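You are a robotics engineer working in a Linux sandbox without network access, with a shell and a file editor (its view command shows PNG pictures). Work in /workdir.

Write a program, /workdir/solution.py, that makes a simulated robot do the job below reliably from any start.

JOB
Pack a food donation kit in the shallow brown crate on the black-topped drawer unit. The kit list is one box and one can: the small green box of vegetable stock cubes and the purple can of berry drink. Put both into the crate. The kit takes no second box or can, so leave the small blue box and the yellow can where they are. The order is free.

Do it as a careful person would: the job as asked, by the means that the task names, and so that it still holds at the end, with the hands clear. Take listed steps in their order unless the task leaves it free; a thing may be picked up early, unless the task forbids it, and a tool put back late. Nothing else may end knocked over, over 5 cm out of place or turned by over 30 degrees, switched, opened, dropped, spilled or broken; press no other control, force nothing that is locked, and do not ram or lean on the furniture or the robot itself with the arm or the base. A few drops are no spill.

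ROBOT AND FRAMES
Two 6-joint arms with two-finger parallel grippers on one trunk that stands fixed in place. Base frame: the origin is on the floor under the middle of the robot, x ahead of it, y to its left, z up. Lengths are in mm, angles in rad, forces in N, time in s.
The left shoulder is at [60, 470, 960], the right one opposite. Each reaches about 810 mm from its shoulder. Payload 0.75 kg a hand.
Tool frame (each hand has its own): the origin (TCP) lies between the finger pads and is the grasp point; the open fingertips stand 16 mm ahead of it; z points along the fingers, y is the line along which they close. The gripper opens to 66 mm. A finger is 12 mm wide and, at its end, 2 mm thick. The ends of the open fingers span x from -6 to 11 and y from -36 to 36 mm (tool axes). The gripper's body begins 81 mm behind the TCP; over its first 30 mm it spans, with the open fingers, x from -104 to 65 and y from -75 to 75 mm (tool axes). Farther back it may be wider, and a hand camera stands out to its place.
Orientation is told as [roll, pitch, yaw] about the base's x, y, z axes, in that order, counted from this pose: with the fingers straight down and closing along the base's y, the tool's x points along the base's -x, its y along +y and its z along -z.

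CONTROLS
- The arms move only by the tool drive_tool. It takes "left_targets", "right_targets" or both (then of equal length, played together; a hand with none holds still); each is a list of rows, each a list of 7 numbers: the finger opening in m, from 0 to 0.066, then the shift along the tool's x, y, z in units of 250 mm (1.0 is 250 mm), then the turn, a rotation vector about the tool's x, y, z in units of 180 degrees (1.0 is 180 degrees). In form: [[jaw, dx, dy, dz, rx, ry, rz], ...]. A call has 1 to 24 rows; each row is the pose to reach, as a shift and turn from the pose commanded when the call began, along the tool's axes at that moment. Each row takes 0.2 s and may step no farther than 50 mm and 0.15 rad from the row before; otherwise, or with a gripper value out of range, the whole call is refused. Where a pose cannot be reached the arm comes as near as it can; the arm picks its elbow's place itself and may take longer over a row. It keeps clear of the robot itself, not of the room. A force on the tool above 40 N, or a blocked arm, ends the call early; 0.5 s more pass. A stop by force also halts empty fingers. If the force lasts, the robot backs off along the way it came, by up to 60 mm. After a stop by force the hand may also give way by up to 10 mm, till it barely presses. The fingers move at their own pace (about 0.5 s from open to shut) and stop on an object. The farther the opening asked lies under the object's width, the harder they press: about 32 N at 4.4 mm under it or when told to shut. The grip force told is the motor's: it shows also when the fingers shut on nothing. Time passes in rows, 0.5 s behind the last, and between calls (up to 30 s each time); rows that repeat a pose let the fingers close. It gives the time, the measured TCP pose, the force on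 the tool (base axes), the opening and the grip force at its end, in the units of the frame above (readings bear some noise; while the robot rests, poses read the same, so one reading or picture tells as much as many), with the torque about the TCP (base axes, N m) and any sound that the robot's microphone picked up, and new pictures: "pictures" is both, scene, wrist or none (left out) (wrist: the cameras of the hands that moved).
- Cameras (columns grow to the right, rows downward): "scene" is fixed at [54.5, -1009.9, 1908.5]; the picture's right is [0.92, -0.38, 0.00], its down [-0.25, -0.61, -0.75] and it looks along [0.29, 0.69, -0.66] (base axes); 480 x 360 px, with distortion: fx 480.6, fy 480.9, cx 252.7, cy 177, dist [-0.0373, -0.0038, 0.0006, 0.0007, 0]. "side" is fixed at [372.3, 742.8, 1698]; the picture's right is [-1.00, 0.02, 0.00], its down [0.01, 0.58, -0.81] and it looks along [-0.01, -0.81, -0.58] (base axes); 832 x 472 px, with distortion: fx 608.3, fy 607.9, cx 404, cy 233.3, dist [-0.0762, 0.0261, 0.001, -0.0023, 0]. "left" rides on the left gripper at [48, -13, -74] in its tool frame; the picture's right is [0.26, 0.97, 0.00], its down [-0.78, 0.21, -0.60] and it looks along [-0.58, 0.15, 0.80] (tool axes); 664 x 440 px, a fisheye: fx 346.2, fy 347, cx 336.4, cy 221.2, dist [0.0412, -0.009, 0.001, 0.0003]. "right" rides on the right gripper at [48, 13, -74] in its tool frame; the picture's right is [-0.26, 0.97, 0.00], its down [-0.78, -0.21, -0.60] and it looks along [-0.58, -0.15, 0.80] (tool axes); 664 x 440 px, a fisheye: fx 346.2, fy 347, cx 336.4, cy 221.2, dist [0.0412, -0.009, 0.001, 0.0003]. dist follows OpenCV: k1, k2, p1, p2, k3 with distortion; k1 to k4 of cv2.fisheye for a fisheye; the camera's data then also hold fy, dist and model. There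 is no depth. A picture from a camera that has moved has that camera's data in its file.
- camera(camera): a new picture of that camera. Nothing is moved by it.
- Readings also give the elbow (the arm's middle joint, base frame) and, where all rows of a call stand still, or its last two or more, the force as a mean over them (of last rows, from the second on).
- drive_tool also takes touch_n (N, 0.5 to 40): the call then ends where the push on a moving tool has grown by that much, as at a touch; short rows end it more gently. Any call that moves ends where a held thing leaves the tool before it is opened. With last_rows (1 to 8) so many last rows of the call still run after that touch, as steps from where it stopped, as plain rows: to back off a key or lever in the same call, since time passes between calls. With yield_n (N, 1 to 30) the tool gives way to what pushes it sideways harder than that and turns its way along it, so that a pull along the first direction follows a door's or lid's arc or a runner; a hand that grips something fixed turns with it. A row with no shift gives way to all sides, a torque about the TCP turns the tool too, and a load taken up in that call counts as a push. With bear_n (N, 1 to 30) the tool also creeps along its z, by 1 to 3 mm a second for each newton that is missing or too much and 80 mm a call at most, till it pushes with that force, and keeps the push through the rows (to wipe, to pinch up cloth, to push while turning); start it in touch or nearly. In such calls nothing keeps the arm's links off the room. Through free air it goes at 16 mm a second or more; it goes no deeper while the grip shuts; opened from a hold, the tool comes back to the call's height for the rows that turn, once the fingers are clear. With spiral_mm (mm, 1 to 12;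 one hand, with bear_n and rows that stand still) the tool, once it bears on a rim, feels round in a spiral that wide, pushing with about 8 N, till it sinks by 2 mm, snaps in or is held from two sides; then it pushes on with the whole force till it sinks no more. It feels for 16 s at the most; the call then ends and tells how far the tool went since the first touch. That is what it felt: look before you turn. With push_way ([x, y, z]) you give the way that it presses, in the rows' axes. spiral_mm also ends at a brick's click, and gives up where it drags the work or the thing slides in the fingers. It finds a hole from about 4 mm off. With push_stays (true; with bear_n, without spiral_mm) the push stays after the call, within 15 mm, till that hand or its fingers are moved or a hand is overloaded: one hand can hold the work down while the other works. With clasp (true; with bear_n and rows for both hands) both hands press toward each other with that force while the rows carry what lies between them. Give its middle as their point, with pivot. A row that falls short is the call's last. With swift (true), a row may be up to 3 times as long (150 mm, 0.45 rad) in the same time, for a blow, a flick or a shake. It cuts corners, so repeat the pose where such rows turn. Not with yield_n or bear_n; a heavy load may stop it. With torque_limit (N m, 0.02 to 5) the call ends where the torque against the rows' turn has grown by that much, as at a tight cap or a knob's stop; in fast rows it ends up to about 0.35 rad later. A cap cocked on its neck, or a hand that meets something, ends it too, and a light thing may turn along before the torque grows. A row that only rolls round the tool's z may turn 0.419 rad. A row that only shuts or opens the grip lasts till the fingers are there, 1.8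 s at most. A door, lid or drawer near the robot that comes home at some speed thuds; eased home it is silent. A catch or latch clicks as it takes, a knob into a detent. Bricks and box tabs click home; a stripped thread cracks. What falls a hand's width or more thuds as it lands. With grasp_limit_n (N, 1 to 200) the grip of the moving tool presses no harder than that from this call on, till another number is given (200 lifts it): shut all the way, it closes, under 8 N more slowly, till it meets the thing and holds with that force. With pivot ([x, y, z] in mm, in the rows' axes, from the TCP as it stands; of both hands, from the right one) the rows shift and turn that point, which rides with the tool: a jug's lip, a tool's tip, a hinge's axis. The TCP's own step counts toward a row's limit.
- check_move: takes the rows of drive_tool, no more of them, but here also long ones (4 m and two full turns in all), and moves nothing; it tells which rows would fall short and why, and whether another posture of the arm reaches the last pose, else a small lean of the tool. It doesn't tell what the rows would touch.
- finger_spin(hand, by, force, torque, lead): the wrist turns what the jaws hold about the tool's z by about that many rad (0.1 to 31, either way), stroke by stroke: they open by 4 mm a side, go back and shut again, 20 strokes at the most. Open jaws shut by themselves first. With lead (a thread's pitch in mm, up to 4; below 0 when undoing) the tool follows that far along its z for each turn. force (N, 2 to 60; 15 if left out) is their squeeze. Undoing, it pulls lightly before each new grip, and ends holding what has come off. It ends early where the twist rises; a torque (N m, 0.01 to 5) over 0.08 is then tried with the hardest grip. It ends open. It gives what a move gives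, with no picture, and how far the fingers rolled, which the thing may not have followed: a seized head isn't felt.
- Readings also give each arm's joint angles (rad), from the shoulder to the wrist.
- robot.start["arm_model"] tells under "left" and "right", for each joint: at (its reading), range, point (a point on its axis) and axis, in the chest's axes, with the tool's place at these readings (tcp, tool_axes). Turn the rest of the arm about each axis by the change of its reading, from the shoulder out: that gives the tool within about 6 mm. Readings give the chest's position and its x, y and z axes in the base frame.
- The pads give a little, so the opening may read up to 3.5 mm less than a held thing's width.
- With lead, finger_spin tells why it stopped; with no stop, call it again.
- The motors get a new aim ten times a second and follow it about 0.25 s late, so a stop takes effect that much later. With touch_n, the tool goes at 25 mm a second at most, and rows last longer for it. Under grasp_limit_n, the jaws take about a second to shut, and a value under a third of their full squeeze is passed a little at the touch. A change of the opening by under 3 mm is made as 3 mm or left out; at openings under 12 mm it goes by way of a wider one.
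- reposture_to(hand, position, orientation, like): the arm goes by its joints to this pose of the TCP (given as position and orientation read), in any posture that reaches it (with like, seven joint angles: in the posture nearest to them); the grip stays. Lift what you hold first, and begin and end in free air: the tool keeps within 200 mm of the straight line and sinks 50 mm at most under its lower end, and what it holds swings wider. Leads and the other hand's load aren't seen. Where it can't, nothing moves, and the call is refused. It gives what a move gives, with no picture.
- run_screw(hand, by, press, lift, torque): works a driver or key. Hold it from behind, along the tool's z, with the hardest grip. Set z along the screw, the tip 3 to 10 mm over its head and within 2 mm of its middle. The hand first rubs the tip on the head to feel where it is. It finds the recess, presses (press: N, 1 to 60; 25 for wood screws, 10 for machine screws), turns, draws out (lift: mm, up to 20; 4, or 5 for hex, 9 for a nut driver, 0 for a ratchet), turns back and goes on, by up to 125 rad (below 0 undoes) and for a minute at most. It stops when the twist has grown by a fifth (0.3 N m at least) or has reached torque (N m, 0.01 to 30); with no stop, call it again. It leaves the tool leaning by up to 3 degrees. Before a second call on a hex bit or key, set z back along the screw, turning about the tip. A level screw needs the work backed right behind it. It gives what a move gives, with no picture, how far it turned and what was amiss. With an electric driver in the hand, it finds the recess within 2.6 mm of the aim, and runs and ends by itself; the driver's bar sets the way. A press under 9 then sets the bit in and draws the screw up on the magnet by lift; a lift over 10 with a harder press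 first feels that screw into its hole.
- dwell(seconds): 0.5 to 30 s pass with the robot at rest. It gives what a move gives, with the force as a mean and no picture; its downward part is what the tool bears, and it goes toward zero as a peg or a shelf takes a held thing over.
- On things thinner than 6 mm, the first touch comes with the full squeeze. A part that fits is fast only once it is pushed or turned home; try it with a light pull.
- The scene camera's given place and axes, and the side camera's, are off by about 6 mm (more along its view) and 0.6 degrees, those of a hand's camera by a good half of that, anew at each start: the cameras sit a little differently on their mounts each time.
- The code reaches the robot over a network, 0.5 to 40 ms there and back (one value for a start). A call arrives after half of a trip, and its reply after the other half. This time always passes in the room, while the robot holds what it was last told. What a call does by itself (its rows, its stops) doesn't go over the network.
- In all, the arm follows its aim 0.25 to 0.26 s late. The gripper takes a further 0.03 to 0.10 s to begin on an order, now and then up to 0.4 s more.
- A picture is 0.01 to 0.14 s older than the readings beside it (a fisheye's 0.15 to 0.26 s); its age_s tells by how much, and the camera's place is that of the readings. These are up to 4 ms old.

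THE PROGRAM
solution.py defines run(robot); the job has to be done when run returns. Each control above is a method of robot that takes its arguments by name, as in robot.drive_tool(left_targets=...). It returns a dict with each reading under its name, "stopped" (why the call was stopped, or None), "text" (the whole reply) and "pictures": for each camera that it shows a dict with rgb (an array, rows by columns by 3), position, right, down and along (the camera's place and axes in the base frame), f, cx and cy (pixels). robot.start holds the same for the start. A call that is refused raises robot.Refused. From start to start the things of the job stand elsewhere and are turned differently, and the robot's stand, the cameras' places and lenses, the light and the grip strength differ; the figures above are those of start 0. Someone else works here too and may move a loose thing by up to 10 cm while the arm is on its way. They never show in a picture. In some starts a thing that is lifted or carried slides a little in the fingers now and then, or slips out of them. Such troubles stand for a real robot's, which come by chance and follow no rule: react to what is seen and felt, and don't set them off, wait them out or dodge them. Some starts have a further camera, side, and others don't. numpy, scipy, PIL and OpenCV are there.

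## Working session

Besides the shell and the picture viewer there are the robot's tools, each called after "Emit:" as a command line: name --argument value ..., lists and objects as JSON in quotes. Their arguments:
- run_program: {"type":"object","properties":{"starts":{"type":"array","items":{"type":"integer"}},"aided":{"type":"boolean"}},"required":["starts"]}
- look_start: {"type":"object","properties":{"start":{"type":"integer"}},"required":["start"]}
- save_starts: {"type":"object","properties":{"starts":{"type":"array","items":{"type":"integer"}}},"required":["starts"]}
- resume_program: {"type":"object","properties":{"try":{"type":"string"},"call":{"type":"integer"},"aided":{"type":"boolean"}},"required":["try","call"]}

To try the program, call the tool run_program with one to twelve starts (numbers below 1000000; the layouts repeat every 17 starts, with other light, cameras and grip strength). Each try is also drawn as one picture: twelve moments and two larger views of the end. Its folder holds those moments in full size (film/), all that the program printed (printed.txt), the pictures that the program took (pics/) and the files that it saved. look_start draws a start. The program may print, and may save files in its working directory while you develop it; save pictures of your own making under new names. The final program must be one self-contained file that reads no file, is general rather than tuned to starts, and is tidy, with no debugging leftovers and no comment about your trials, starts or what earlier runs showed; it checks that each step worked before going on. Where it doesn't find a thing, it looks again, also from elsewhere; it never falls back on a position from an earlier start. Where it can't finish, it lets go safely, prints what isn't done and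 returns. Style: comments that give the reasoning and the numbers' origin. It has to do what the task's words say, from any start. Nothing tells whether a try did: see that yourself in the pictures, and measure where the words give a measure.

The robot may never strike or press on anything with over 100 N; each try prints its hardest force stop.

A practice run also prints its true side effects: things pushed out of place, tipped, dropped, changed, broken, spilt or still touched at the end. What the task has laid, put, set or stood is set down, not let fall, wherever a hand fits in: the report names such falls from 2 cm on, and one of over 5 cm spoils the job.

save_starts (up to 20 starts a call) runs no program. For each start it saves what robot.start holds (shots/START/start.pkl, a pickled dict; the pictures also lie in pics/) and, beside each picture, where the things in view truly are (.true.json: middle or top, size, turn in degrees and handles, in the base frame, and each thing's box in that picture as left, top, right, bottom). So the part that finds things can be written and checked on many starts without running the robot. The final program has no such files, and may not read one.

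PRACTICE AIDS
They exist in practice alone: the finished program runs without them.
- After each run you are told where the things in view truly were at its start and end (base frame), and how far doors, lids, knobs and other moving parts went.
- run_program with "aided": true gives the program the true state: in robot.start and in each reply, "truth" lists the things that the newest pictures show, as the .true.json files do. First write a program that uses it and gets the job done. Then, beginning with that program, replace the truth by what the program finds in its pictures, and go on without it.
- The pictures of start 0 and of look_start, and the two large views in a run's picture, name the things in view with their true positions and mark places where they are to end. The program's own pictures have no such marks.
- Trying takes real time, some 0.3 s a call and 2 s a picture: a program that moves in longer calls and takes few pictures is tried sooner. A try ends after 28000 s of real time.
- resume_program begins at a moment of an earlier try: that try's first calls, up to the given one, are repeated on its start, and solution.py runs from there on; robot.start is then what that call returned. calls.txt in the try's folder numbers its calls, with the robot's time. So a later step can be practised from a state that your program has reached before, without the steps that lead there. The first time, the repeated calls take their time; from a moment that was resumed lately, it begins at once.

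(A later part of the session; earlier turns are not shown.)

View /workdir/runs/007_start0/film.png

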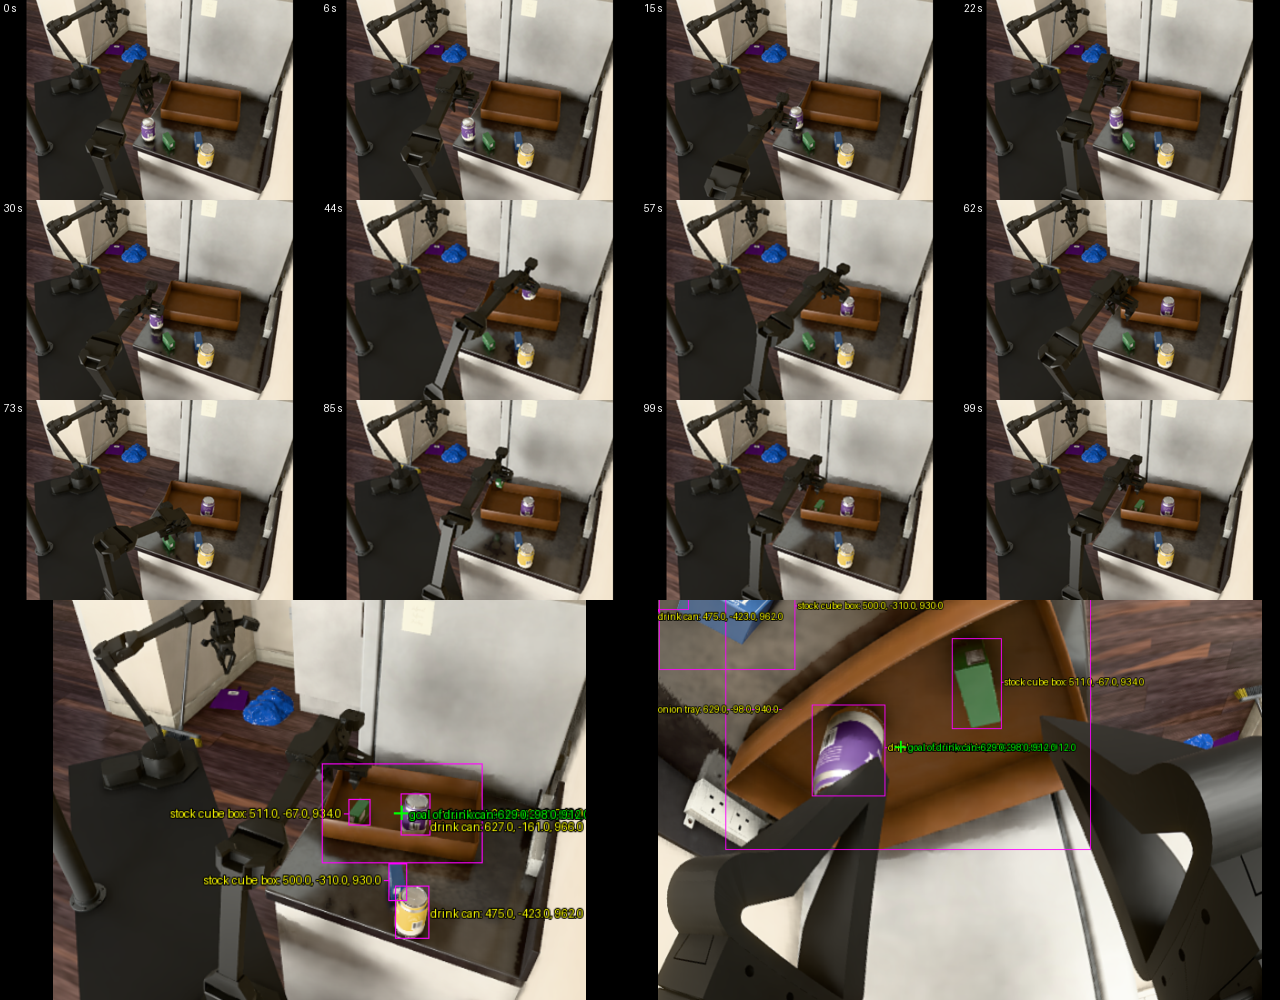

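```bash
cd /workdir/dev && cat mk.sh && cat p0_head.py && cat p1_see.py
```

```text
#!/bin/bash
# mk.sh dev|noside|final
cd /workdir/dev
cat p0_head.py p1_see.py p2_kin.py p3_job.py > ../solution.py
if [ "$1" = dev ]; then sed 's/%NOSIDE%/False/' p9_dev.py >> ../solution.py; fi
if [ "$1" = noside ]; then sed 's/%NOSIDE%/True/' p9_dev.py >> ../solution.py; fi
if [ -n "$2" ]; then cat $2 >> ../solution.py; fi
python -m py_compile ../solution.py && echo built $1
"""Pack the purple can and the green stock cube box into the brown crate.

Seeing: the five things have known shapes and distinct colours, so their
outlines are fitted to the pictures.  The same fit estimates how far every
camera and hand truly lies from its reading, which puts fingers and things in
one frame.

Acting: the crate lies beyond the reach of a hand that points straight down, so
each thing is taken and set down with the hand leaning outward.  The can is as
wide as the open fingers; they are centred on its narrower lid by the hand
camera and slid down over the neck, because a grip on the sloping neck would
squeeze it out.

Units are mm, rad and N, in the base frame unless said otherwise.
"""
import itertools

import cv2
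import numpy as np

DEG = np.pi / 180
UP = np.array([0.0, 0.0, 1.0])

# The room and the things, as measured; these are the same wherever things stand.
TOP_Z = 905.0                       # the drawer unit's top
CRATE_SIZE = (250.0, 400.0, 70.0)
CRATE_FLOOR = 7.0                   # thickness of its floor
BOX_SIZE = (70.0, 30.0, 50.0)
CAN_RADIUS, CAN_HEIGHT = 33.0, 115.0
THINGS = ("crate", "purple", "green", "yellow", "blue")

# The arms, from robot.start["arm_model"]; the left one is the right one's mirror image.
HANDS = ("left", "right")
SHOULDER = {"left": np.array([60.0, 470.0, 960.0]), "right": np.array([60.0, -470.0, 960.0])}
ROLL_SENSE = {"left": -1, "right": 1}
UPPER_ARM, FOREARM, WRIST_TO_TCP = 306.0, 300.0, 200.0
JAW_OPEN = 66.0

# Per colour: middle and half width of its hue (degrees), its usual saturation
# and its usual chroma, measured in white-balanced pictures.  The glossy top
# mirrors each thing in the same hue, but with a third of the chroma.
COLOURS = {"crate": (29, 9, 0.65, 0.20), "purple": (270, 26, 0.40, 0.20), "green": (131, 24, 0.38, 0.18),
           "yellow": (51, 11, 0.42, 0.34), "blue": (216, 12, 0.52, 0.26)}


# ---------------------------------------------------------------- geometry

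def rot(vector):
    return cv2.Rodrigues(np.asarray(vector, float))[0]


def rot_vector(matrix):
    return cv2.Rodrigues(np.ascontiguousarray(matrix, float))[0].ravel()


def unit(v):
    return v / (np.linalg.norm(v, axis=-1, keepdims=True) + 1e-12)


def wrap(angle, period=2 * np.pi):
    return (angle + period / 2) % period - period / 2


def tool_axes(poses):
    """A pose is x, y, z, heading and lean: the fingers lean from straight down
    toward the heading, and close level."""
    heading, lean = poses[..., 3], poses[..., 4]
    y = np.stack([-np.sin(heading), np.cos(heading), 0 * lean], -1)
    z = np.stack([np.sin(lean) * np.cos(heading), np.sin(lean) * np.sin(heading), -np.cos(lean)], -1)
    return np.stack([np.cross(y, z), y, z], -1)


def read_pose(reply, hand):
    roll, pitch, yaw = np.diag(reply[hand + "_orientation"])
    return np.array(reply[hand + "_position"], float), rot(yaw) @ rot(pitch) @ rot(roll) * [-1, 1, -1]


class Shape:
    """A convex body lofted through rings of points, with its foot at z = 0.

    paint tells for the lower cap, each band between rings and the upper cap
    whether it has the thing's colour (1), has not (0) or has it in part (-1).
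    """

    def __init__(self, rings, paint, cell, turn=np.eye(3), shift=(0, 0, 0)):
        rings = np.asarray(rings, float) @ turn.T + shift
        count, n = rings.shape[:2]
        self.corners = rings.reshape(-1, 3)
        self.middle = (self.corners.min(0) + self.corners.max(0)) / 2
        self.half = (self.corners.max(0) - self.corners.min(0)) / 2
        faces = [rings[0]] + [rings[[i, i, i + 1, i + 1], [j, (j + 1) % n, (j + 1) % n, j]]
                              for i in range(count - 1) for j in range(n)] + [rings[-1]]
        self.paint = np.array([paint[0], *np.repeat(paint[1:-1], n), paint[-1]])
        self.centres = np.array([f.mean(0) for f in faces])
        normals = unit(np.array([np.cross(f - f.mean(0), np.roll(f, 1, 0) - f.mean(0)).sum(0) for f in faces]))
        self.normals = normals * np.sign(((self.centres - self.middle) * normals).sum(1))[:, None]

        # Outline points: spread along every edge, each with its two faces.
        def band(i, j):
            return 0 if i < 0 else len(faces) - 1 if i == count - 1 else 1 + i * n + j % n
        edges = [(rings[i, j], rings[i, (j + 1) % n], band(i - 1, j), band(i, j))
                 for i in range(count) for j in range(n)]
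        edges += [(rings[i, j], rings[i + 1, j], band(i, j - 1), band(i, j))
                  for i in range(count - 1) for j in range(n)]
        rows = [(a + (b - a) * t, unit(b - a), (f, g))
                for a, b, f, g in edges for t in self.cells(b - a, cell / 2)]
        self.edge_points, self.edge_ways, self.edge_faces = map(np.array, zip(*rows))

        # Surface points of the coloured faces, each with the area that it stands for.
        rows = []
        for k in np.flatnonzero(self.paint == 1):
            ring = faces[k]
            quads = [ring[[i, i + 1, -i - 2, -i - 1]] for i in range(len(ring) // 2 - 1)]
            for a, b, c, d in quads:
                us, vs = self.cells((b - a + c - d) / 2, cell), self.cells((d - a + c - b) / 2, cell)
                for u, v in itertools.product(us, vs):
                    near, far = a + (b - a) * u, d + (c - d) * u
                    area = np.linalg.norm(np.cross(far - near, (b - a) * (1 - v) + (c - d) * v))
                    rows.append((near + (far - near) * v, self.normals[k], area / len(us) / len(vs)))
        self.skin_points, self.skin_normals, self.skin_areas = map(np.array, zip(*rows))

    @staticmethod
    def cells(span, size):
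        count = max(1, round(np.linalg.norm(span) / size))
        return (np.arange(count) + 0.5) / count

    def outline(self, eye):
        """The points where the colour ends as seen from eye, with the edges'
        directions and a direction into the colour."""
        facing = (unit(eye - self.centres) * self.normals).sum(1) > 0
        shown = (facing & (self.paint == 1))[self.edge_faces]
        doubtful = (facing & (self.paint == -1))[self.edge_faces].any(1)
        keep = (shown[:, 0] != shown[:, 1]) & ~doubtful
        face = np.where(shown[keep, 0], self.edge_faces[keep, 0], self.edge_faces[keep, 1])
        points = self.edge_points[keep]
        return points, self.edge_ways[keep], unit(self.centres[face] - points)


def oblong(x0, x1, y0, y1, z, chamfer=0.0):
    c = chamfer
    corners = [(x1, y0), (x1, y1), (x0, y1), (x0, y0)] if not c else [
        (x1 - c, y0), (x1, y0 + c), (x1, y1 - c), (x1 - c, y1),
        (x0 + c, y1), (x0, y1 - c), (x0, y0 + c), (x0 + c, y0)]
    return [(x, y, z) for x, y in corners]


def block(length, width, height, cell, chamfer=0.0):
    rings = [oblong(-length / 2, length / 2, -width / 2, width / 2, z, chamfer) for z in (0, height)]
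    return Shape(rings, [1, 1, 1], cell)


# The can's profile as (radius, height), measured in close-up pictures: foot,
# wavy lower end of the print, print, silver band, coloured neck, silver rim.
CAN_PROFILE = [(27, 0), (33, 8), (33, 34), (33, 97), (31, 105), (29, 109), (27.3, 115)]
CAN_PAINT = [0, 0, -1, 1, 0, 1, 0, 0]


def can(lying):
    angles = np.arange(28) * 2 * np.pi / 28
    rings = [np.c_[r * np.cos(angles), r * np.sin(angles), z + 0 * angles] for r, z in CAN_PROFILE]
    if lying:
        return Shape(rings, CAN_PAINT, 16, rot([0, np.pi / 2, 0]), (-CAN_HEIGHT / 2, 0, CAN_RADIUS))
    return Shape(rings, CAN_PAINT, 16)


# The ways in which each thing can rest, the usual one first.  The fingers
# always close across a shape's y.
STANDING_CAN, LYING_CAN = can(False), can(True)
BOXES = [block(*np.take(BOX_SIZE, order), 12) for order in ((0, 1, 2), (0, 2, 1), (2, 1, 0))]
SHAPES = {"crate": [block(*CRATE_SIZE, 36, chamfer=9)], "purple": [STANDING_CAN, LYING_CAN],
          "green": BOXES, "yellow": [STANDING_CAN], "blue": BOXES[:1]}

# A finger in the tool frame, y counted outward from its pad, as measured in the
# hand cameras' pictures: rings from tip to root, and the pad's straight far edge
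# as an outline (points, their direction, a direction into the finger).
FINGER = np.array([oblong(-3, 11, 0, 3, 16), oblong(-17, 19, 4, 18, -30), oblong(-28, 26, 6, 42, -70)], float)
PAD_EDGE = np.linspace([-3.7, 0.55, 8], [-18.8, 4.7, -35], 16)
PAD_OUTLINE = PAD_EDGE, unit(np.gradient(PAD_EDGE, axis=0)), np.tile([0.0, 1.0, 0.0], (16, 1))


# ------------------------------------------------------------------ seeing

def colour_maps(rgb):
    """Per colour, how strongly each pixel shows it."""
    image = cv2.GaussianBlur(np.asarray(rgb, np.float32), (0, 0), 0.7) / 255
    # White balance: most of a kitchen is grey, so make the nearly grey pixels grey.
    sample = image[::4, ::4].reshape(-1, 3)
    sample = sample[(sample.max(1) > 0.12) & (sample.max(1) < 0.96)]
    gain = np.ones(3, np.float32)
    for limit in (0.3, 0.2, 0.15):
        grey = sample * gain
        grey = grey[np.ptp(grey, axis=1) < limit * grey.max(1)]
        if len(grey) > 200:
            gain = np.clip(gain / np.median(grey / grey.mean(1, keepdims=True), axis=0), 0.75, 1.3)
    # Burnt-out pixels have lost their cast already.
    burnt = np.clip((image.min(2, keepdims=True) - 0.8) / 0.15, 0, 1)
    hue, saturation, value = cv2.split(cv2.cvtColor(image * (gain + (1 - gain) * burnt), cv2.COLOR_RGB2HSV))
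    chroma = saturation * value
    maps = {"finger": np.clip(1 - value - chroma, 0, 1),
            "pale": np.clip((value - 2 * chroma - 0.25) / 0.15, 0, 1)}
    for name, (middle, width, usual_saturation, usual_chroma) in COLOURS.items():
        fit = np.clip(3 - 2 * np.abs(wrap(hue - middle, 360)) / width, 0, 1)
        fit *= np.clip((saturation / usual_saturation - 0.3) / 0.3, 0, 1)
        maps[name] = fit * np.minimum(chroma / usual_chroma, 1.0 if name == "crate" else 1.6)
    return maps


class View:
    """One picture with its lens, its colour maps and the reading of its place."""

    def __init__(self, name, picture, readings):
        self.name = name
        self.lens = {key: value for key, value in picture.items() if key != "rgb"}
        self.maps = colour_maps(picture["rgb"])
        self.size = self.maps["crate"].shape
        self.position = np.array(picture["position"], float)
        self.axes = np.array([picture[key] for key in ("right", "down", "along")], float).T
        self.readings = readings
        self.hidden = np.zeros(self.size, np.uint8)
        if name in HANDS:
            self.tool = read_pose(readings, name)
            self.jaw = readings[name + "_grip_width"]

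    def votes(self, name, hidden):
        """Per pixel, from 1 where it has the thing's colour to -0.7 where it hasn't.
        Pale pixels say little: they may be a label, or the fridge in the way."""
        colour = np.clip((self.maps[name] - 0.35) / 0.4, 0, 1)
        against = 0.7 * (1 - 0.85 * self.maps["pale"]) * (1 - hidden)
        return (colour - against * (1 - colour)).astype(np.float32)

    def pixels(self, points):
        """Where points given in the camera's axes appear; far outside if they don't."""
        lens = self.lens
        k = [*lens.get("dist", ()), 0, 0, 0, 0, 0]
        x, y, z = np.moveaxis(points, -1, 0)
        if lens.get("model") == "fisheye":
            radius = np.hypot(x, y) + 1e-9
            angle = np.arctan2(radius, z)
            s = angle * angle
            scale = angle * (1 + s * (k[0] + s * (k[1] + s * (k[2] + s * k[3])))) / radius
            u, v = x * scale, y * scale
        else:
            a, b = x / np.maximum(z, 1), y / np.maximum(z, 1)
            s = np.minimum(a * a + b * b, 1.5)      # the polynomial folds back beyond the picture
            scale = 1 + s * (k[0] + s * (k[1] + s * k[4]))
            u = a * scale + 2 * k[2] * a * b + k[3] * (s + 2 * a * a)
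            v = b * scale + 2 * k[3] * a * b + k[2] * (s + 2 * b * b)
        return np.stack([u * lens["f"] + lens["cx"], v * lens.get("fy", lens["f"]) + lens["cy"]], -1)

    def rays(self, pixels):
        """The inverse of pixels, as directions in the camera's axes."""
        lens = self.lens
        flat = (pixels - [lens["cx"], lens["cy"]]) / lens["f"]
        for _ in range(6):
            radius = np.linalg.norm(flat, axis=1, keepdims=True) + 1e-9
            angle = radius if lens.get("model") == "fisheye" else np.arctan(radius)
            rays = np.hstack([flat / radius * np.sin(angle), np.cos(angle)])
            flat = flat + (pixels - self.pixels(rays)) / lens["f"]
        return rays

    def sample(self, image, pixels, outside):
        flat = np.clip(pixels, -99, 9999).astype(np.float32).reshape(-1, pixels.shape[-2], 2)
        parts = [cv2.remap(image, flat[i:i + 30000], None, cv2.INTER_LINEAR, borderValue=outside)
                 for i in range(0, len(flat), 30000)]
        return np.vstack(parts).reshape(pixels.shape[:-1])

    def cover(self, mask, points, grow):
        """Paint the convex body with these corners (camera's axes) into mask."""
        points = points[points[:, 2] > 0.2 * np.linalg.norm(points, axis=1)]
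        if len(points) < 3:
            return
        ring = unit(points[cv2.convexHull((points[:, :2] / points[:, 2:]).astype(np.float32),
                                          returnPoints=False)[:, 0]])
        ring = np.linspace(ring, np.roll(ring, -1, 0), 6, axis=1).reshape(-1, 3)
        polygon = [np.clip(self.pixels(ring), -3000, 3000).astype(np.int32)]
        cv2.fillPoly(mask, polygon, 1)
        cv2.polylines(mask, polygon, True, 1, 2 * grow)


class Scene:
    """What is believed about the things and the cameras, kept as a Kalman filter.

    A thing's state is x, y, the height of its foot and its turn.  A fixed
    camera's is its shift and turn from its reading, a hand's the same in its
    own axes, and a mount's the shift of the hand's camera on that hand.
    """

    def __init__(self):
        # The spreads are those told for the cameras and the arms' readings.
        spreads = {name: [40, 40, 1, 25 * DEG] for name in THINGS}
        spreads.update({name: [7] * 3 + [0.6 * DEG] * 3 for name in ("scene", "side")})
        spreads.update({hand: [5] * 3 + [3 * DEG] * 3 for hand in HANDS})
        spreads.update({hand + " mount": [2] * 3 for hand in HANDS})
        self.spreads = spreads
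        ends = np.cumsum([len(s) for s in spreads.values()])
        self.index = {name: np.arange(end - len(s), end) for (name, s), end in zip(spreads.items(), ends)}
        self.x = np.zeros(ends[-1])
        self.cov = np.diag(np.concatenate(list(spreads.values())) ** 2)
        self.shape = {}                 # the things found so far, and how they rest
< truncated lines 309-372 >
...      for sign, part in itertools.product((-1, 1), (FINGER[:2], FINGER[1:], root)):
                view.cover(view.hidden, self.seen_from(view, sign, part.reshape(-1, 3)), 8)
            return
        eye, axes = self.camera_pose(view)
        cube = np.array(oblong(-1, 1, -1, 1, -1) + oblong(-1, 1, -1, 1, 1), float)
        for hand in HANDS:
            at, turn = read_pose(view.readings, hand)
            elbow, wrist = np.array(view.readings[hand + "_elbow"]), at - WRIST_TO_TCP * turn[:, 2]
            parts = [np.vstack([a + 28 * cube, b + 28 * cube]) for a, b in ((SHOULDER[hand], elbow), (elbow, wrist))]
            parts += [at + np.array(part) @ turn.T for part in (
                oblong(-35, 35, -70, 70, -60) + oblong(-30, 30, -40, 40, -200) + oblong(-6, 6, -36, 36, 16),
                oblong(-104, 0, -25, 25, -85) + oblong(-104, 0, -25, 25, -135))]
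            for part in parts:
                view.cover(view.hidden, (part - eye) @ axes, 1)

    def mask_for(self, view, name):
        """The pixels in which the robot or a nearer thing may hide this thing."""
        mask = view.hidden.copy()
        depth = {n: np.linalg.norm(self.seen_from(view, n, s.middle)) for n, s in self.shape.items()}
        for other, shape in self.shape.items():
            if other == name or (other == "crate" and name not in depth):
                continue
            if other != "crate":
                if name == "crate" or depth[other] < depth.get(name, np.inf):
                    grow = 3 + int(3 * view.lens["f"] / depth[other])
                    view.cover(mask, self.seen_from(view, other, shape.corners), grow)
                continue
            # Each of the crate's walls hides a thing that stands behind it.
            at, turn = self.thing_pose("crate")
            ends = (np.array([self.camera_pose(view)[0], self.thing_pose(name)[0]]) - at) @ turn
            for axis in (0, 1):
                for sign in (-1, 1):
                    if np.prod(sign * ends[:, axis] - shape.half[axis]) < 0:
                        wall = shape.corners[sign * shape.corners[:, axis] > shape.half[axis] - 12]
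                        view.cover(mask, self.seen_from(view, "crate", wall), 2)
        return mask

    # -- finding things anywhere

    def support(self, votes, shape, states, place):
        """Per view and trial state, the votes within the thing's coloured outline,
        as a share of the pixels that such a thing would fill at place."""
        cos, sin = np.cos(states[:, 3]), np.sin(states[:, 3])
        turns = np.stack([cos, sin, 0 * cos, -sin, cos, 0 * cos, 0 * cos, 0 * cos, 1 + 0 * cos], 1).reshape(-1, 3, 3)
        points = shape.skin_points @ turns + states[:, None, :3]
        normals = shape.skin_normals @ turns
        shares = []
        for view, image in votes.items():
            eye, axes = self.camera_pose(view)
            values = view.sample(image, view.pixels((points - eye) @ axes), 0)
            sight = eye - points
            areas = np.maximum((unit(sight) * normals).sum(2), 0) * shape.skin_areas / (sight ** 2).sum(2)
            # A convex body shows a quarter of its surface on average.
            full = shape.skin_areas.sum() / 4 / np.sum((eye - [*place, TOP_Z + shape.middle[2]]) ** 2)
            shares.append((areas * values).sum(1) / full)
        return np.array(shares)

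    def patches(self, views, name):
        """The places on the top to which patches of the thing's colour point."""
        shape, places = SHAPES[name][0], []
        for view in views:
            eye, axes = self.camera_pose(view)
            found = cv2.morphologyEx((view.maps[name] > 0.55).astype(np.uint8), cv2.MORPH_CLOSE, np.ones((5, 5)))
            _, _, stats, middles = cv2.connectedComponentsWithStats(found)
            largest = 1 + np.argsort(-stats[1:, cv2.CC_STAT_AREA])[:6]
            for ray, area in zip(view.rays(middles[largest]) @ axes.T, stats[largest, cv2.CC_STAT_AREA]):
                distance = (TOP_Z + 1.2 * shape.middle[2] - eye[2]) / min(ray[2], -1e-3)
                share = area * (distance / view.lens["f"]) ** 2 / (shape.skin_areas.sum() / 4)
                place = (eye + distance * ray)[:2]
                if distance > 0 and 0.06 < share < 4 and self.plausible(name, place):
                    places.append(place)
        return [p for i, p in enumerate(places) if all(np.linalg.norm(p - q) > 15 for q in places[:i])]

    def plausible(self, name, place):
        if name in self.confirmed:      # people move things by 100 mm at most
            return np.linalg.norm(place - self.state(name)[:2]) < 170
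        # Ahead of the robot, near an arm, and on the same 600 mm top as the crate.
        if place[0] < 100 or min(np.linalg.norm(place - s[:2]) for s in SHOULDER.values()) > 950:
            return False
        return name == "crate" or "crate" not in self.shape or np.linalg.norm(place - self.state("crate")[:2]) < 550

    @staticmethod
    def rating(shares):
        """The sum over the views, with the second best counted twice: a bag of
        like colour on the floor matches a place on the top from one viewpoint only."""
        return shares.sum(0) + (np.sort(shares, 0)[-2] if len(shares) > 1 else 0)

    def foot_height(self, name, places):
        inside = self.inset(places) > 0 if name != "crate" and "crate" in self.shape else 0 * places[..., 0]
        return TOP_Z + CRATE_FLOOR * inside

    def inset(self, places):
        """How far places lie inside the crate's outline."""
        at, turn = self.thing_pose("crate")
        return (np.array(CRATE_SIZE[:2]) / 2 - np.abs((places[..., :2] - at[:2]) @ turn[:2, :2])).min(-1)

    def search(self, votes, name):
        """The best supported way for the thing to stand: (support, shape, state)."""
        best = (-np.inf, None, None)
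        shapes = SHAPES[name] if name in self.fallen else SHAPES[name][:1]
        # A patch's middle is off by up to a third of a partly hidden thing's size.
        step = 40.0 if name == "crate" else 14.0
        for shape, (x, y) in itertools.product(shapes, self.patches(votes, name)):
            period = 0 if shape is STANDING_CAN else 2 * np.pi if shape is LYING_CAN else np.pi
            turns = np.arange(0, period, 30 * DEG) if period else [0.0]
            trials = np.array([(x + i * step, y + j * step, 0, turn) for turn in turns
                               for i in range(-2, 3) for j in range(-2, 3)])
            for scale in (0.5, 0.25, 0.125, 0):
                trials[:, 2] = self.foot_height(name, trials)
                place = self.state(name)[:2] if name in self.confirmed else (x, y)
                scores = self.rating(self.support(votes, shape, trials, place))
                state = trials[scores.argmax()]
                trials = state + scale * np.array([(i * step, j * step, 0, k * 30 * DEG) for i in (-1, 0, 1)
                                                   for j in (-1, 0, 1) for k in ((-1, 0, 1) if period else (0,))])
            if scores.max() > best[0]:
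                best = (scores.max(), shape, state)
        return best

    # -- fitting outlines

    def edge_rows(self, view, name, mask, shrink):
        """Compare one body's outline with one picture.  Gives the state's indices
        that it depends on, the Jacobian, the offsets found (px) and their weights."""
        finger = name not in THINGS
        matrix, offset = self.to_camera(view, name)
        points, ways, inward = PAD_OUTLINE if finger else self.shape[name].outline(-offset @ matrix.T)
        pixels, ahead, inside = (view.pixels(p @ matrix + offset) for p in (points, points + ways, points + inward))
        normals = unit(ahead - pixels) @ [[0, 1], [-1, 0]]
        normals *= -np.sign(((inside - pixels) * normals).sum(1, keepdims=True))
        keep = view.sample(mask.astype(np.float32), pixels[None], 1)[0] == 0 if len(points) else []
        if np.sum(keep) < 4:
            return None
        points, pixels, normals = points[keep], pixels[keep], normals[keep]

        owners = [] if finger else [name, view.name]
        columns = np.concatenate([self.index[n] for n in owners + [view.name + " mount"] if n in self.index])
        jacobian = np.empty((len(points), len(columns)))
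        for c, column in enumerate(columns):
            nudged = self.x.copy()
            nudged[column] += 1e-4
            m, o = self.to_camera(view, name, nudged)
            jacobian[:, c] = ((view.pixels(points @ m + o) - pixels) * normals).sum(1) / 1e-4

        # Search along each normal, as far as the outline's place is in doubt,
        # for the strongest step out of the colour.
        doubt = np.sqrt(np.median((jacobian @ self.cov[np.ix_(columns, columns)] * jacobian).sum(1)))
        px_per_mm = view.lens["f"] / np.linalg.norm(points @ matrix + offset, axis=1)
        reach = int(max(np.clip(2.5 * doubt, 5, 45) * shrink, 4 + np.median(px_per_mm)))
        steps = np.arange(-reach - 4, reach + 5)
        lines = pixels[:, None] + steps[:, None] * normals[:, None]
        profile = view.sample(view.maps["finger" if finger else name], lines, 0)
        blind = view.sample(mask.astype(np.float32), lines, 1) > 0
        windows = np.lib.stride_tricks.sliding_window_view
        drop = windows(profile, 7, 1) @ (np.array([1, 2, 2, 0, -2, -2, -1]) / 5)
        drop[windows(blind, 7, 1).any(2)] = np.nan
        before, here, after = drop[:, :-2], drop[:, 1:-1], drop[:, 2:]
        peaks = np.where((here >= before) & (here > after), here, 0)
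        pick = (peaks * np.exp(-0.7 * (steps[4:-4] / reach) ** 2)).argmax(1)
        row = np.arange(len(points))
        good = peaks[row, pick] > (0.1 if finger else 0.25)
        if good.sum() < 4:
            return None
        before, here, after = (a[row, pick][good] for a in (before, here, after))
        found = steps[4:-4][pick][good] + 0.5 * (after - before) / (2 * here - before - after)

        # An edge is good to a pixel plus the shape's own error.  Neighbours err
        # together, so a whole outline counts as no more than 16 points.
        noise = np.hypot(1.0, (2.5 if name == "crate" else 0.5) * px_per_mm[good])
        outlier = 1 + (found / np.maximum(1.5 * noise, reach / 3)) ** 2
        weights = min(1, 16 / len(points)) / (noise ** 2 + (reach / 4) ** 2 * (shrink > 0)) / outlier ** 2
        return columns, jacobian[good], found, weights

    def fit(self, views, prior, cov):
        """One update of the filter: wide searches first, then narrower ones."""
        self.cov, information = cov, np.linalg.inv(cov)
        for shrink in (1, 1, 0.6, 0.6, 0.35, 0.2, 0, 0):
            hessian, gradient = information.copy(), information @ (prior - self.x)
            for view in views:
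                self.mask_robot(view)
                bodies = [(name, self.mask_for(view, name)) for name in self.shape if name != self.held]
                if view.name in HANDS and view.jaw > 50 and not self.held:
                    bodies += [(sign, 0 * view.hidden) for sign in (-1, 1)]
                for name, mask in bodies:
                    rows = self.edge_rows(view, name, mask, shrink)
                    if rows:
                        columns, jacobian, found, weights = rows
                        hessian[np.ix_(columns, columns)] += jacobian.T * weights @ jacobian
                        gradient[columns] += jacobian.T * weights @ found
            self.x = self.x + np.linalg.solve(hessian, gradient)
        self.cov = np.linalg.inv(hessian)

    def loosen(self, views):
        """Allow for what may have changed since the last look."""
        def add(name, spread):
            self.cov[self.index[name], self.index[name]] += np.square(spread)
        for name in self.shape:         # nudges too small for the search to notice
            add(name, [2.5, 2.5, 0, 1.5 * DEG if name == "crate" else 4 * DEG])
        for view in views:
            if view.name in HANDS:
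                joints = np.array(view.readings[view.name + "_joint angles"])
                change = joints - self.last_joints.get(view.name, joints)
                self.last_joints[view.name] = joints
                # Most of a hand's error arises before its last joint and doesn't roll with it.
                i, carry = self.index[view.name], np.eye(len(self.x))
                carry[np.ix_(i, i)] = np.kron(np.eye(2), rot(-ROLL_SENSE[view.name] * change[-1] * UP))
                self.x, self.cov = carry @ self.x, carry @ self.cov @ carry.T
                # Play in the joints, and sag that changes with posture.
                moved = min(np.linalg.norm(change), 1.5)
                add(view.name, [1 + 4 * moved] * 3 + [(0.4 + 1.3 * moved) * DEG] * 3)

    def judge(self, views, name):
        """The votes on a thing, and per view the support for where it is believed to be."""
        votes = {view: view.votes(name, self.mask_for(view, name)) for view in views}
        if name not in self.shape:
            return votes, np.zeros(len(views))
        state = self.state(name)
        return votes, self.support(votes, self.shape[name], state[None], state[:2])[:, 0]

    def update(self, views):
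        """Take in pictures of one moment.  A thing that is new, or that fits
        clearly better elsewhere, is put there and the fit is done over."""
        self.loosen(views)
        prior, cov = self.x.copy(), self.cov.copy()
        self.fit(views, prior, cov)
        # The crate goes first: it is large enough to be found by cameras that
        # are still degrees off, and then shows how far off they are.
        for group, ratio, margin in ((THINGS[:1], 1.04, 0.04), (THINGS[1:], 1.2, 0.15)):
            changed = False
            for name in group:
                # A hand's camera shows too little of the crate to tell that it has moved.
                judges = [view for view in views if not (name == "crate" and name in self.confirmed
                                                         and view.name in HANDS)]
                if name == self.held or not judges:
                    continue
                votes, shares = self.judge(judges, name)
                score, shape, state = self.search(votes, name)
                if score > ratio * max(self.rating(shares), 0) + margin:
                    self.put(name, shape, state)
                    i = self.index[name]
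                    prior[i], cov[i, :], cov[:, i] = state, self.cov[i, :], self.cov[:, i]
                    changed = True
                elif shares.sum() < -0.2:       # its place is in plain view, and empty
                    self.forget(name)
            if changed:
                self.fit(views, prior, cov)
        for name in THINGS:
            shares = self.judge(views, name)[1]
            self.evidence[name] = dict(zip((view.name for view in views), shares))
            if np.sum(shares > 0.1) > 1:
                self.confirmed.add(name)
```

```bash
cd /workdir/dev && cat p2_kin.py
```

```text
# ---------------------------------------------------------------- planning

RISE = np.array([0.0, 0.0, 1.0, 0.0, 0.0])      # one mm upward, as a change of pose
LEANS = np.arange(0, 51, 5) * DEG


def hull_points(x0, x1, y0, y1, z0, z1):
    """Points on a block's surface, at most 20 mm apart."""
    lines = [np.linspace(a, b, int(np.ceil((b - a) / 20)) + 1) for a, b in ((x0, x1), (y0, y1), (z0, z1))]
    points = np.array(list(itertools.product(*lines)))
    return points[((points == points.min(0)) | (points == points.max(0))).any(1)]


# The gripper's body within its told bounds: the finger rail, the hand camera
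# on the side toward the robot, the bracket on the far side, and the motor.
BODY = np.vstack([hull_points(-30, 30, -75, 75, -120, -81), hull_points(35, 65, -28, 28, -100, -74),
                  hull_points(-104, -35, -25, 25, -120, -81), hull_points(-35, 35, -35, 35, -200, -140)])


def hand_points(jaw):
    finger = np.vstack([np.linspace(a, b, 4).reshape(-1, 3) for a, b in zip(FINGER, FINGER[1:])]) + [0, jaw / 2, 0]
    return np.vstack([finger, finger * [1, -1, 1], BODY])


def shortfall(margin, wanted):
    """The cost of a margin in mm: it grows below the wanted one, and steeply below zero."""
    return np.maximum(wanted - margin, 0) ** 2 + 30 * np.minimum(margin, 0) ** 2


class Grasp:
    """A way to hold a thing: its shape, the hand's pose, and the play beside each open finger."""

    def __init__(self, shape, pose, play):
        self.shape, self.pose, self.play = shape, pose, play
        self.width = 2 * shape.half[1]
        self.jaw = min(self.width + 2 * play, JAW_OPEN)
        self.height = self.height_on(shape)
        # The thing's edges in the tool frame.
        self.load = (shape.edge_points[::4] - self.height * UP) @ tool_axes(np.array([0, 0, 0, 0, pose[4]]))

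    @staticmethod
    def height_on(shape):
        """The TCP's height over the thing's foot: high, to keep the hand above the
        crate's rim, but on a can's full width and with the fingertips off the top."""
        if shape is STANDING_CAN:
            return 78.0
        return CAN_RADIUS + 2 if shape is LYING_CAN else max(2 * shape.half[2] - 14, 26)

    def back(self, distance):
        """The pose that far back along the fingers, from where the hand's camera sees the thing."""
        return self.pose - np.r_[distance * tool_axes(self.pose)[:, 2], 0, 0]


class Planner:
    """Chooses poses and routes for one hand by their margins of reach and clearance."""

    def __init__(self, scene, hand):
        self.scene, self.hand, self.shoulder = scene, hand, SHOULDER[hand]

    def bearing(self, places):
        return np.arctan2(places[..., 1] - self.shoulder[1], places[..., 0] - self.shoulder[0])

    def reading_for(self, poses):
        """What the arm reads when the hand truly has these poses."""
        error = self.scene.state(self.hand)
        axes = tool_axes(poses) @ rot(error[3:]).T
        return poses[..., :3] - axes @ error[:3], axes

    def slack(self, poses):
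        """How far poses lie within the arm's range, with a radian counted as 200 mm."""
        at, axes = self.reading_for(poses)
        wrist = at - WRIST_TO_TCP * axes[..., 2] - self.shoulder
        reach = np.linalg.norm(wrist, axis=-1)
        corner = np.arccos(np.clip((FOREARM ** 2 + reach ** 2 - UPPER_ARM ** 2) / (2 * FOREARM * reach), -1, 1))
        slope = (np.arcsin(wrist[..., 2] / reach) - corner)[..., None]
        forearm = np.cos(slope) * unit(wrist * [1, 1, 0]) + np.sin(slope) * UP
        bend = np.arccos(np.clip((forearm * axes[..., 2]).sum(-1), -1, 1))
        roll = np.arccos(np.clip((unit(np.cross(forearm, axes[..., 2])) * axes[..., 1]).sum(-1), -1, 1))
        # The arm is driven to 598 mm at most and sags from there.  The wrist bends
        # to 2.2 rad and rolls to 2.97; nearly straight, it would spin the forearm.
        return np.minimum.reduce([590 - reach, reach - 170, 200 * (2.14 - bend), 200 * (bend - 0.2),
                                  200 * (2.85 - roll)])

    def eased(self, poses):
        """The poses with as much more lean as the arm needs to reach them, 20 degrees at most."""
        options = poses + np.arange(21).reshape(-1, *[1] * poses.ndim) * np.array([0, 0, 0, 0, DEG])
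        extra = np.minimum(self.slack(options), 4).argmax(0)
        return np.take_along_axis(options, extra[None, ..., None], 0)[0]

    def clearance(self, poses, points, without=(), top=True):
        """Per pose, the least distance from these points of the tool frame to the top and the things."""
        world = points @ np.swapaxes(tool_axes(poses), -1, -2) + poses[..., None, :3]
        gaps = [world[..., 2] - TOP_Z if top else np.full(world.shape[:-1], np.inf)]
        for name, shape in self.scene.shape.items():
            if name in without:
                continue
            at, turn = self.scene.thing_pose(name)
            local = (world - at) @ turn - shape.middle
            x, y, z = np.moveaxis(np.abs(local) - shape.half, -1, 0)
            if shape is STANDING_CAN:
                x, y = np.hypot(local[..., 0], local[..., 1]) - CAN_RADIUS, z.clip(max=0) - 99
            elif name == "crate":       # only its walls, which are as thick as its floor
                x, y = np.abs(np.maximum(x, y) + CRATE_FLOOR / 2) - CRATE_FLOOR / 2, z.clip(max=0) - 99
            outside = np.sqrt(x.clip(0) ** 2 + y.clip(0) ** 2 + z.clip(0) ** 2)
            gaps.append(outside + np.maximum.reduce([x, y, z]).clip(max=0))
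        return np.min(gaps, 0).min(-1)

    def view(self, place, height=TOP_Z + 50):
        """A pose from which the hand's camera has the place above the fingers in its picture."""
        poses = np.array([[*place[:2], height, self.bearing(place), lean] for lean in LEANS[1:9]])
        poses[:, :3] -= tool_axes(poses) @ [-42, 0, 205]
        return poses[np.minimum(self.slack(poses), 15).argmax()]

    def route(self, start, goal, points, gap, without=()):
        """Up, across and down, as low as leaves the gap around the points: the part across."""
        count = 2 + int(max(np.linalg.norm((goal - start)[:3]) / 25, abs(goal - start)[3] / 0.2))
        rises = np.array(list(itertools.product(np.arange(0, 161, 20), repeat=2)))
        ways = self.eased(np.linspace(start + rises[:, :1] * RISE, goal + rises[:, 1:] * RISE, count, axis=1))
        costs = rises.sum(1) / 4 + shortfall(self.slack(ways).min(1), 2)
        costs += [shortfall(self.clearance(way, points, without).min(), gap) for way in ways]
        return ways[costs.argmin()]

    def spot(self, name, grasp, lean, reserved=None):
        """The best pose for setting the thing down in the crate at this lean: (cost, pose)."""
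        at, turn = self.scene.thing_pose("crate")
        # A wall may stand at the crate's end, so the hand keeps off the ends.
        places = at + np.array([(x, y, 0) for x in range(-90, 91, 6) for y in range(-112, 113, 16)]) @ turn.T
        poses = np.c_[places, self.bearing(places), np.full(len(places), lean)]
        poses[:, 2] = self.resting_height(grasp, lean, TOP_Z + CRATE_FLOOR)
        costs = shortfall(self.slack(poses), 16) - 0.05 * self.scene.inset(places).clip(max=90)
        if reserved is not None:        # half the hand's width and half the can's, with 25 mm to spare
            costs += shortfall(np.linalg.norm(places[:, :2] - reserved[:2], axis=1) - 108, 25) / 2
        costs += shortfall(self.clearance(poses, grasp.load, [name], top=False), 28)
        best = np.argsort(costs)[:80]
        costs = costs[best] + shortfall(self.clearance(poses[best], hand_points(grasp.jaw), [name], top=False), 18)
        # A tilted thing tips into place when let go; a can stands it less well than a box.
        tilt = abs(lean - grasp.pose[4]) / DEG
        return costs.min() + (8 if grasp.shape is STANDING_CAN else 1.5) * tilt ** 2, poses[best[costs.argmin()]]

    @staticmethod
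    def resting_height(grasp, lean, floor):
        return floor - (grasp.load @ tool_axes(np.array([0, 0, 0, 0, lean])).T)[:, 2].min()

    def best_spot(self, name, grasp, reserved):
        leans = grasp.pose[4] + np.arange(0, 31, 5) * DEG
        return min((self.spot(name, grasp, lean, reserved) for lean in leans), key=lambda found: found[0])

    def grasp_at(self, name, heading, lean, play=13):
        """The grasp nearest to this heading that closes across the thing."""
        shape, state = self.scene.shape[name], self.scene.state(name)
        if shape is not STANDING_CAN:
            heading += wrap(state[3] - heading, np.pi)
        return Grasp(shape, np.r_[state[:2], state[2] + Grasp.height_on(shape), heading, lean], play)

    def best_grasp(self, name, reserved):
        """The grasp with the best margins, both here and in the crate."""
        bearing = self.bearing(self.scene.state(name))
        # A standing can is best seen from a leaning hand, and can be taken from any
        # side.  The aim is good to 3 mm, so 7 mm of play will do in a tight place.
        if self.scene.shape[name] is STANDING_CAN:
            leans, liked, options = LEANS[3:], 35 * DEG, [(turn, 0) for turn in (0, -20, 20, -45, 45)]
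        else:
            leans, liked, options = LEANS[:-2], 15 * DEG, list(itertools.product((-90, 90), (13, 7)))
        best = (np.inf, None)
        for lean in leans:
            grasps = [self.grasp_at(name, bearing + turn * DEG, lean, play) for turn, play in options]
            there = self.best_spot(name, grasps[0], reserved)[0] + 100 * (lean - liked) ** 2
            for grasp in grasps:
                way = np.array([grasp.back(d) for d in (0, 20, 40, 60, 80)] + [grasp.pose + 30 * RISE])
                gap = self.clearance(way, hand_points(grasp.jaw), [name], top=False).min()
                cost = (there + shortfall(gap, 22) + shortfall(self.slack(way).min(), 10)
                        + 8 * (grasp.pose[3] - bearing) ** 2 - 5 * grasp.play)
                if cost < best[0]:
                    best = (cost, grasp)
        return best
```

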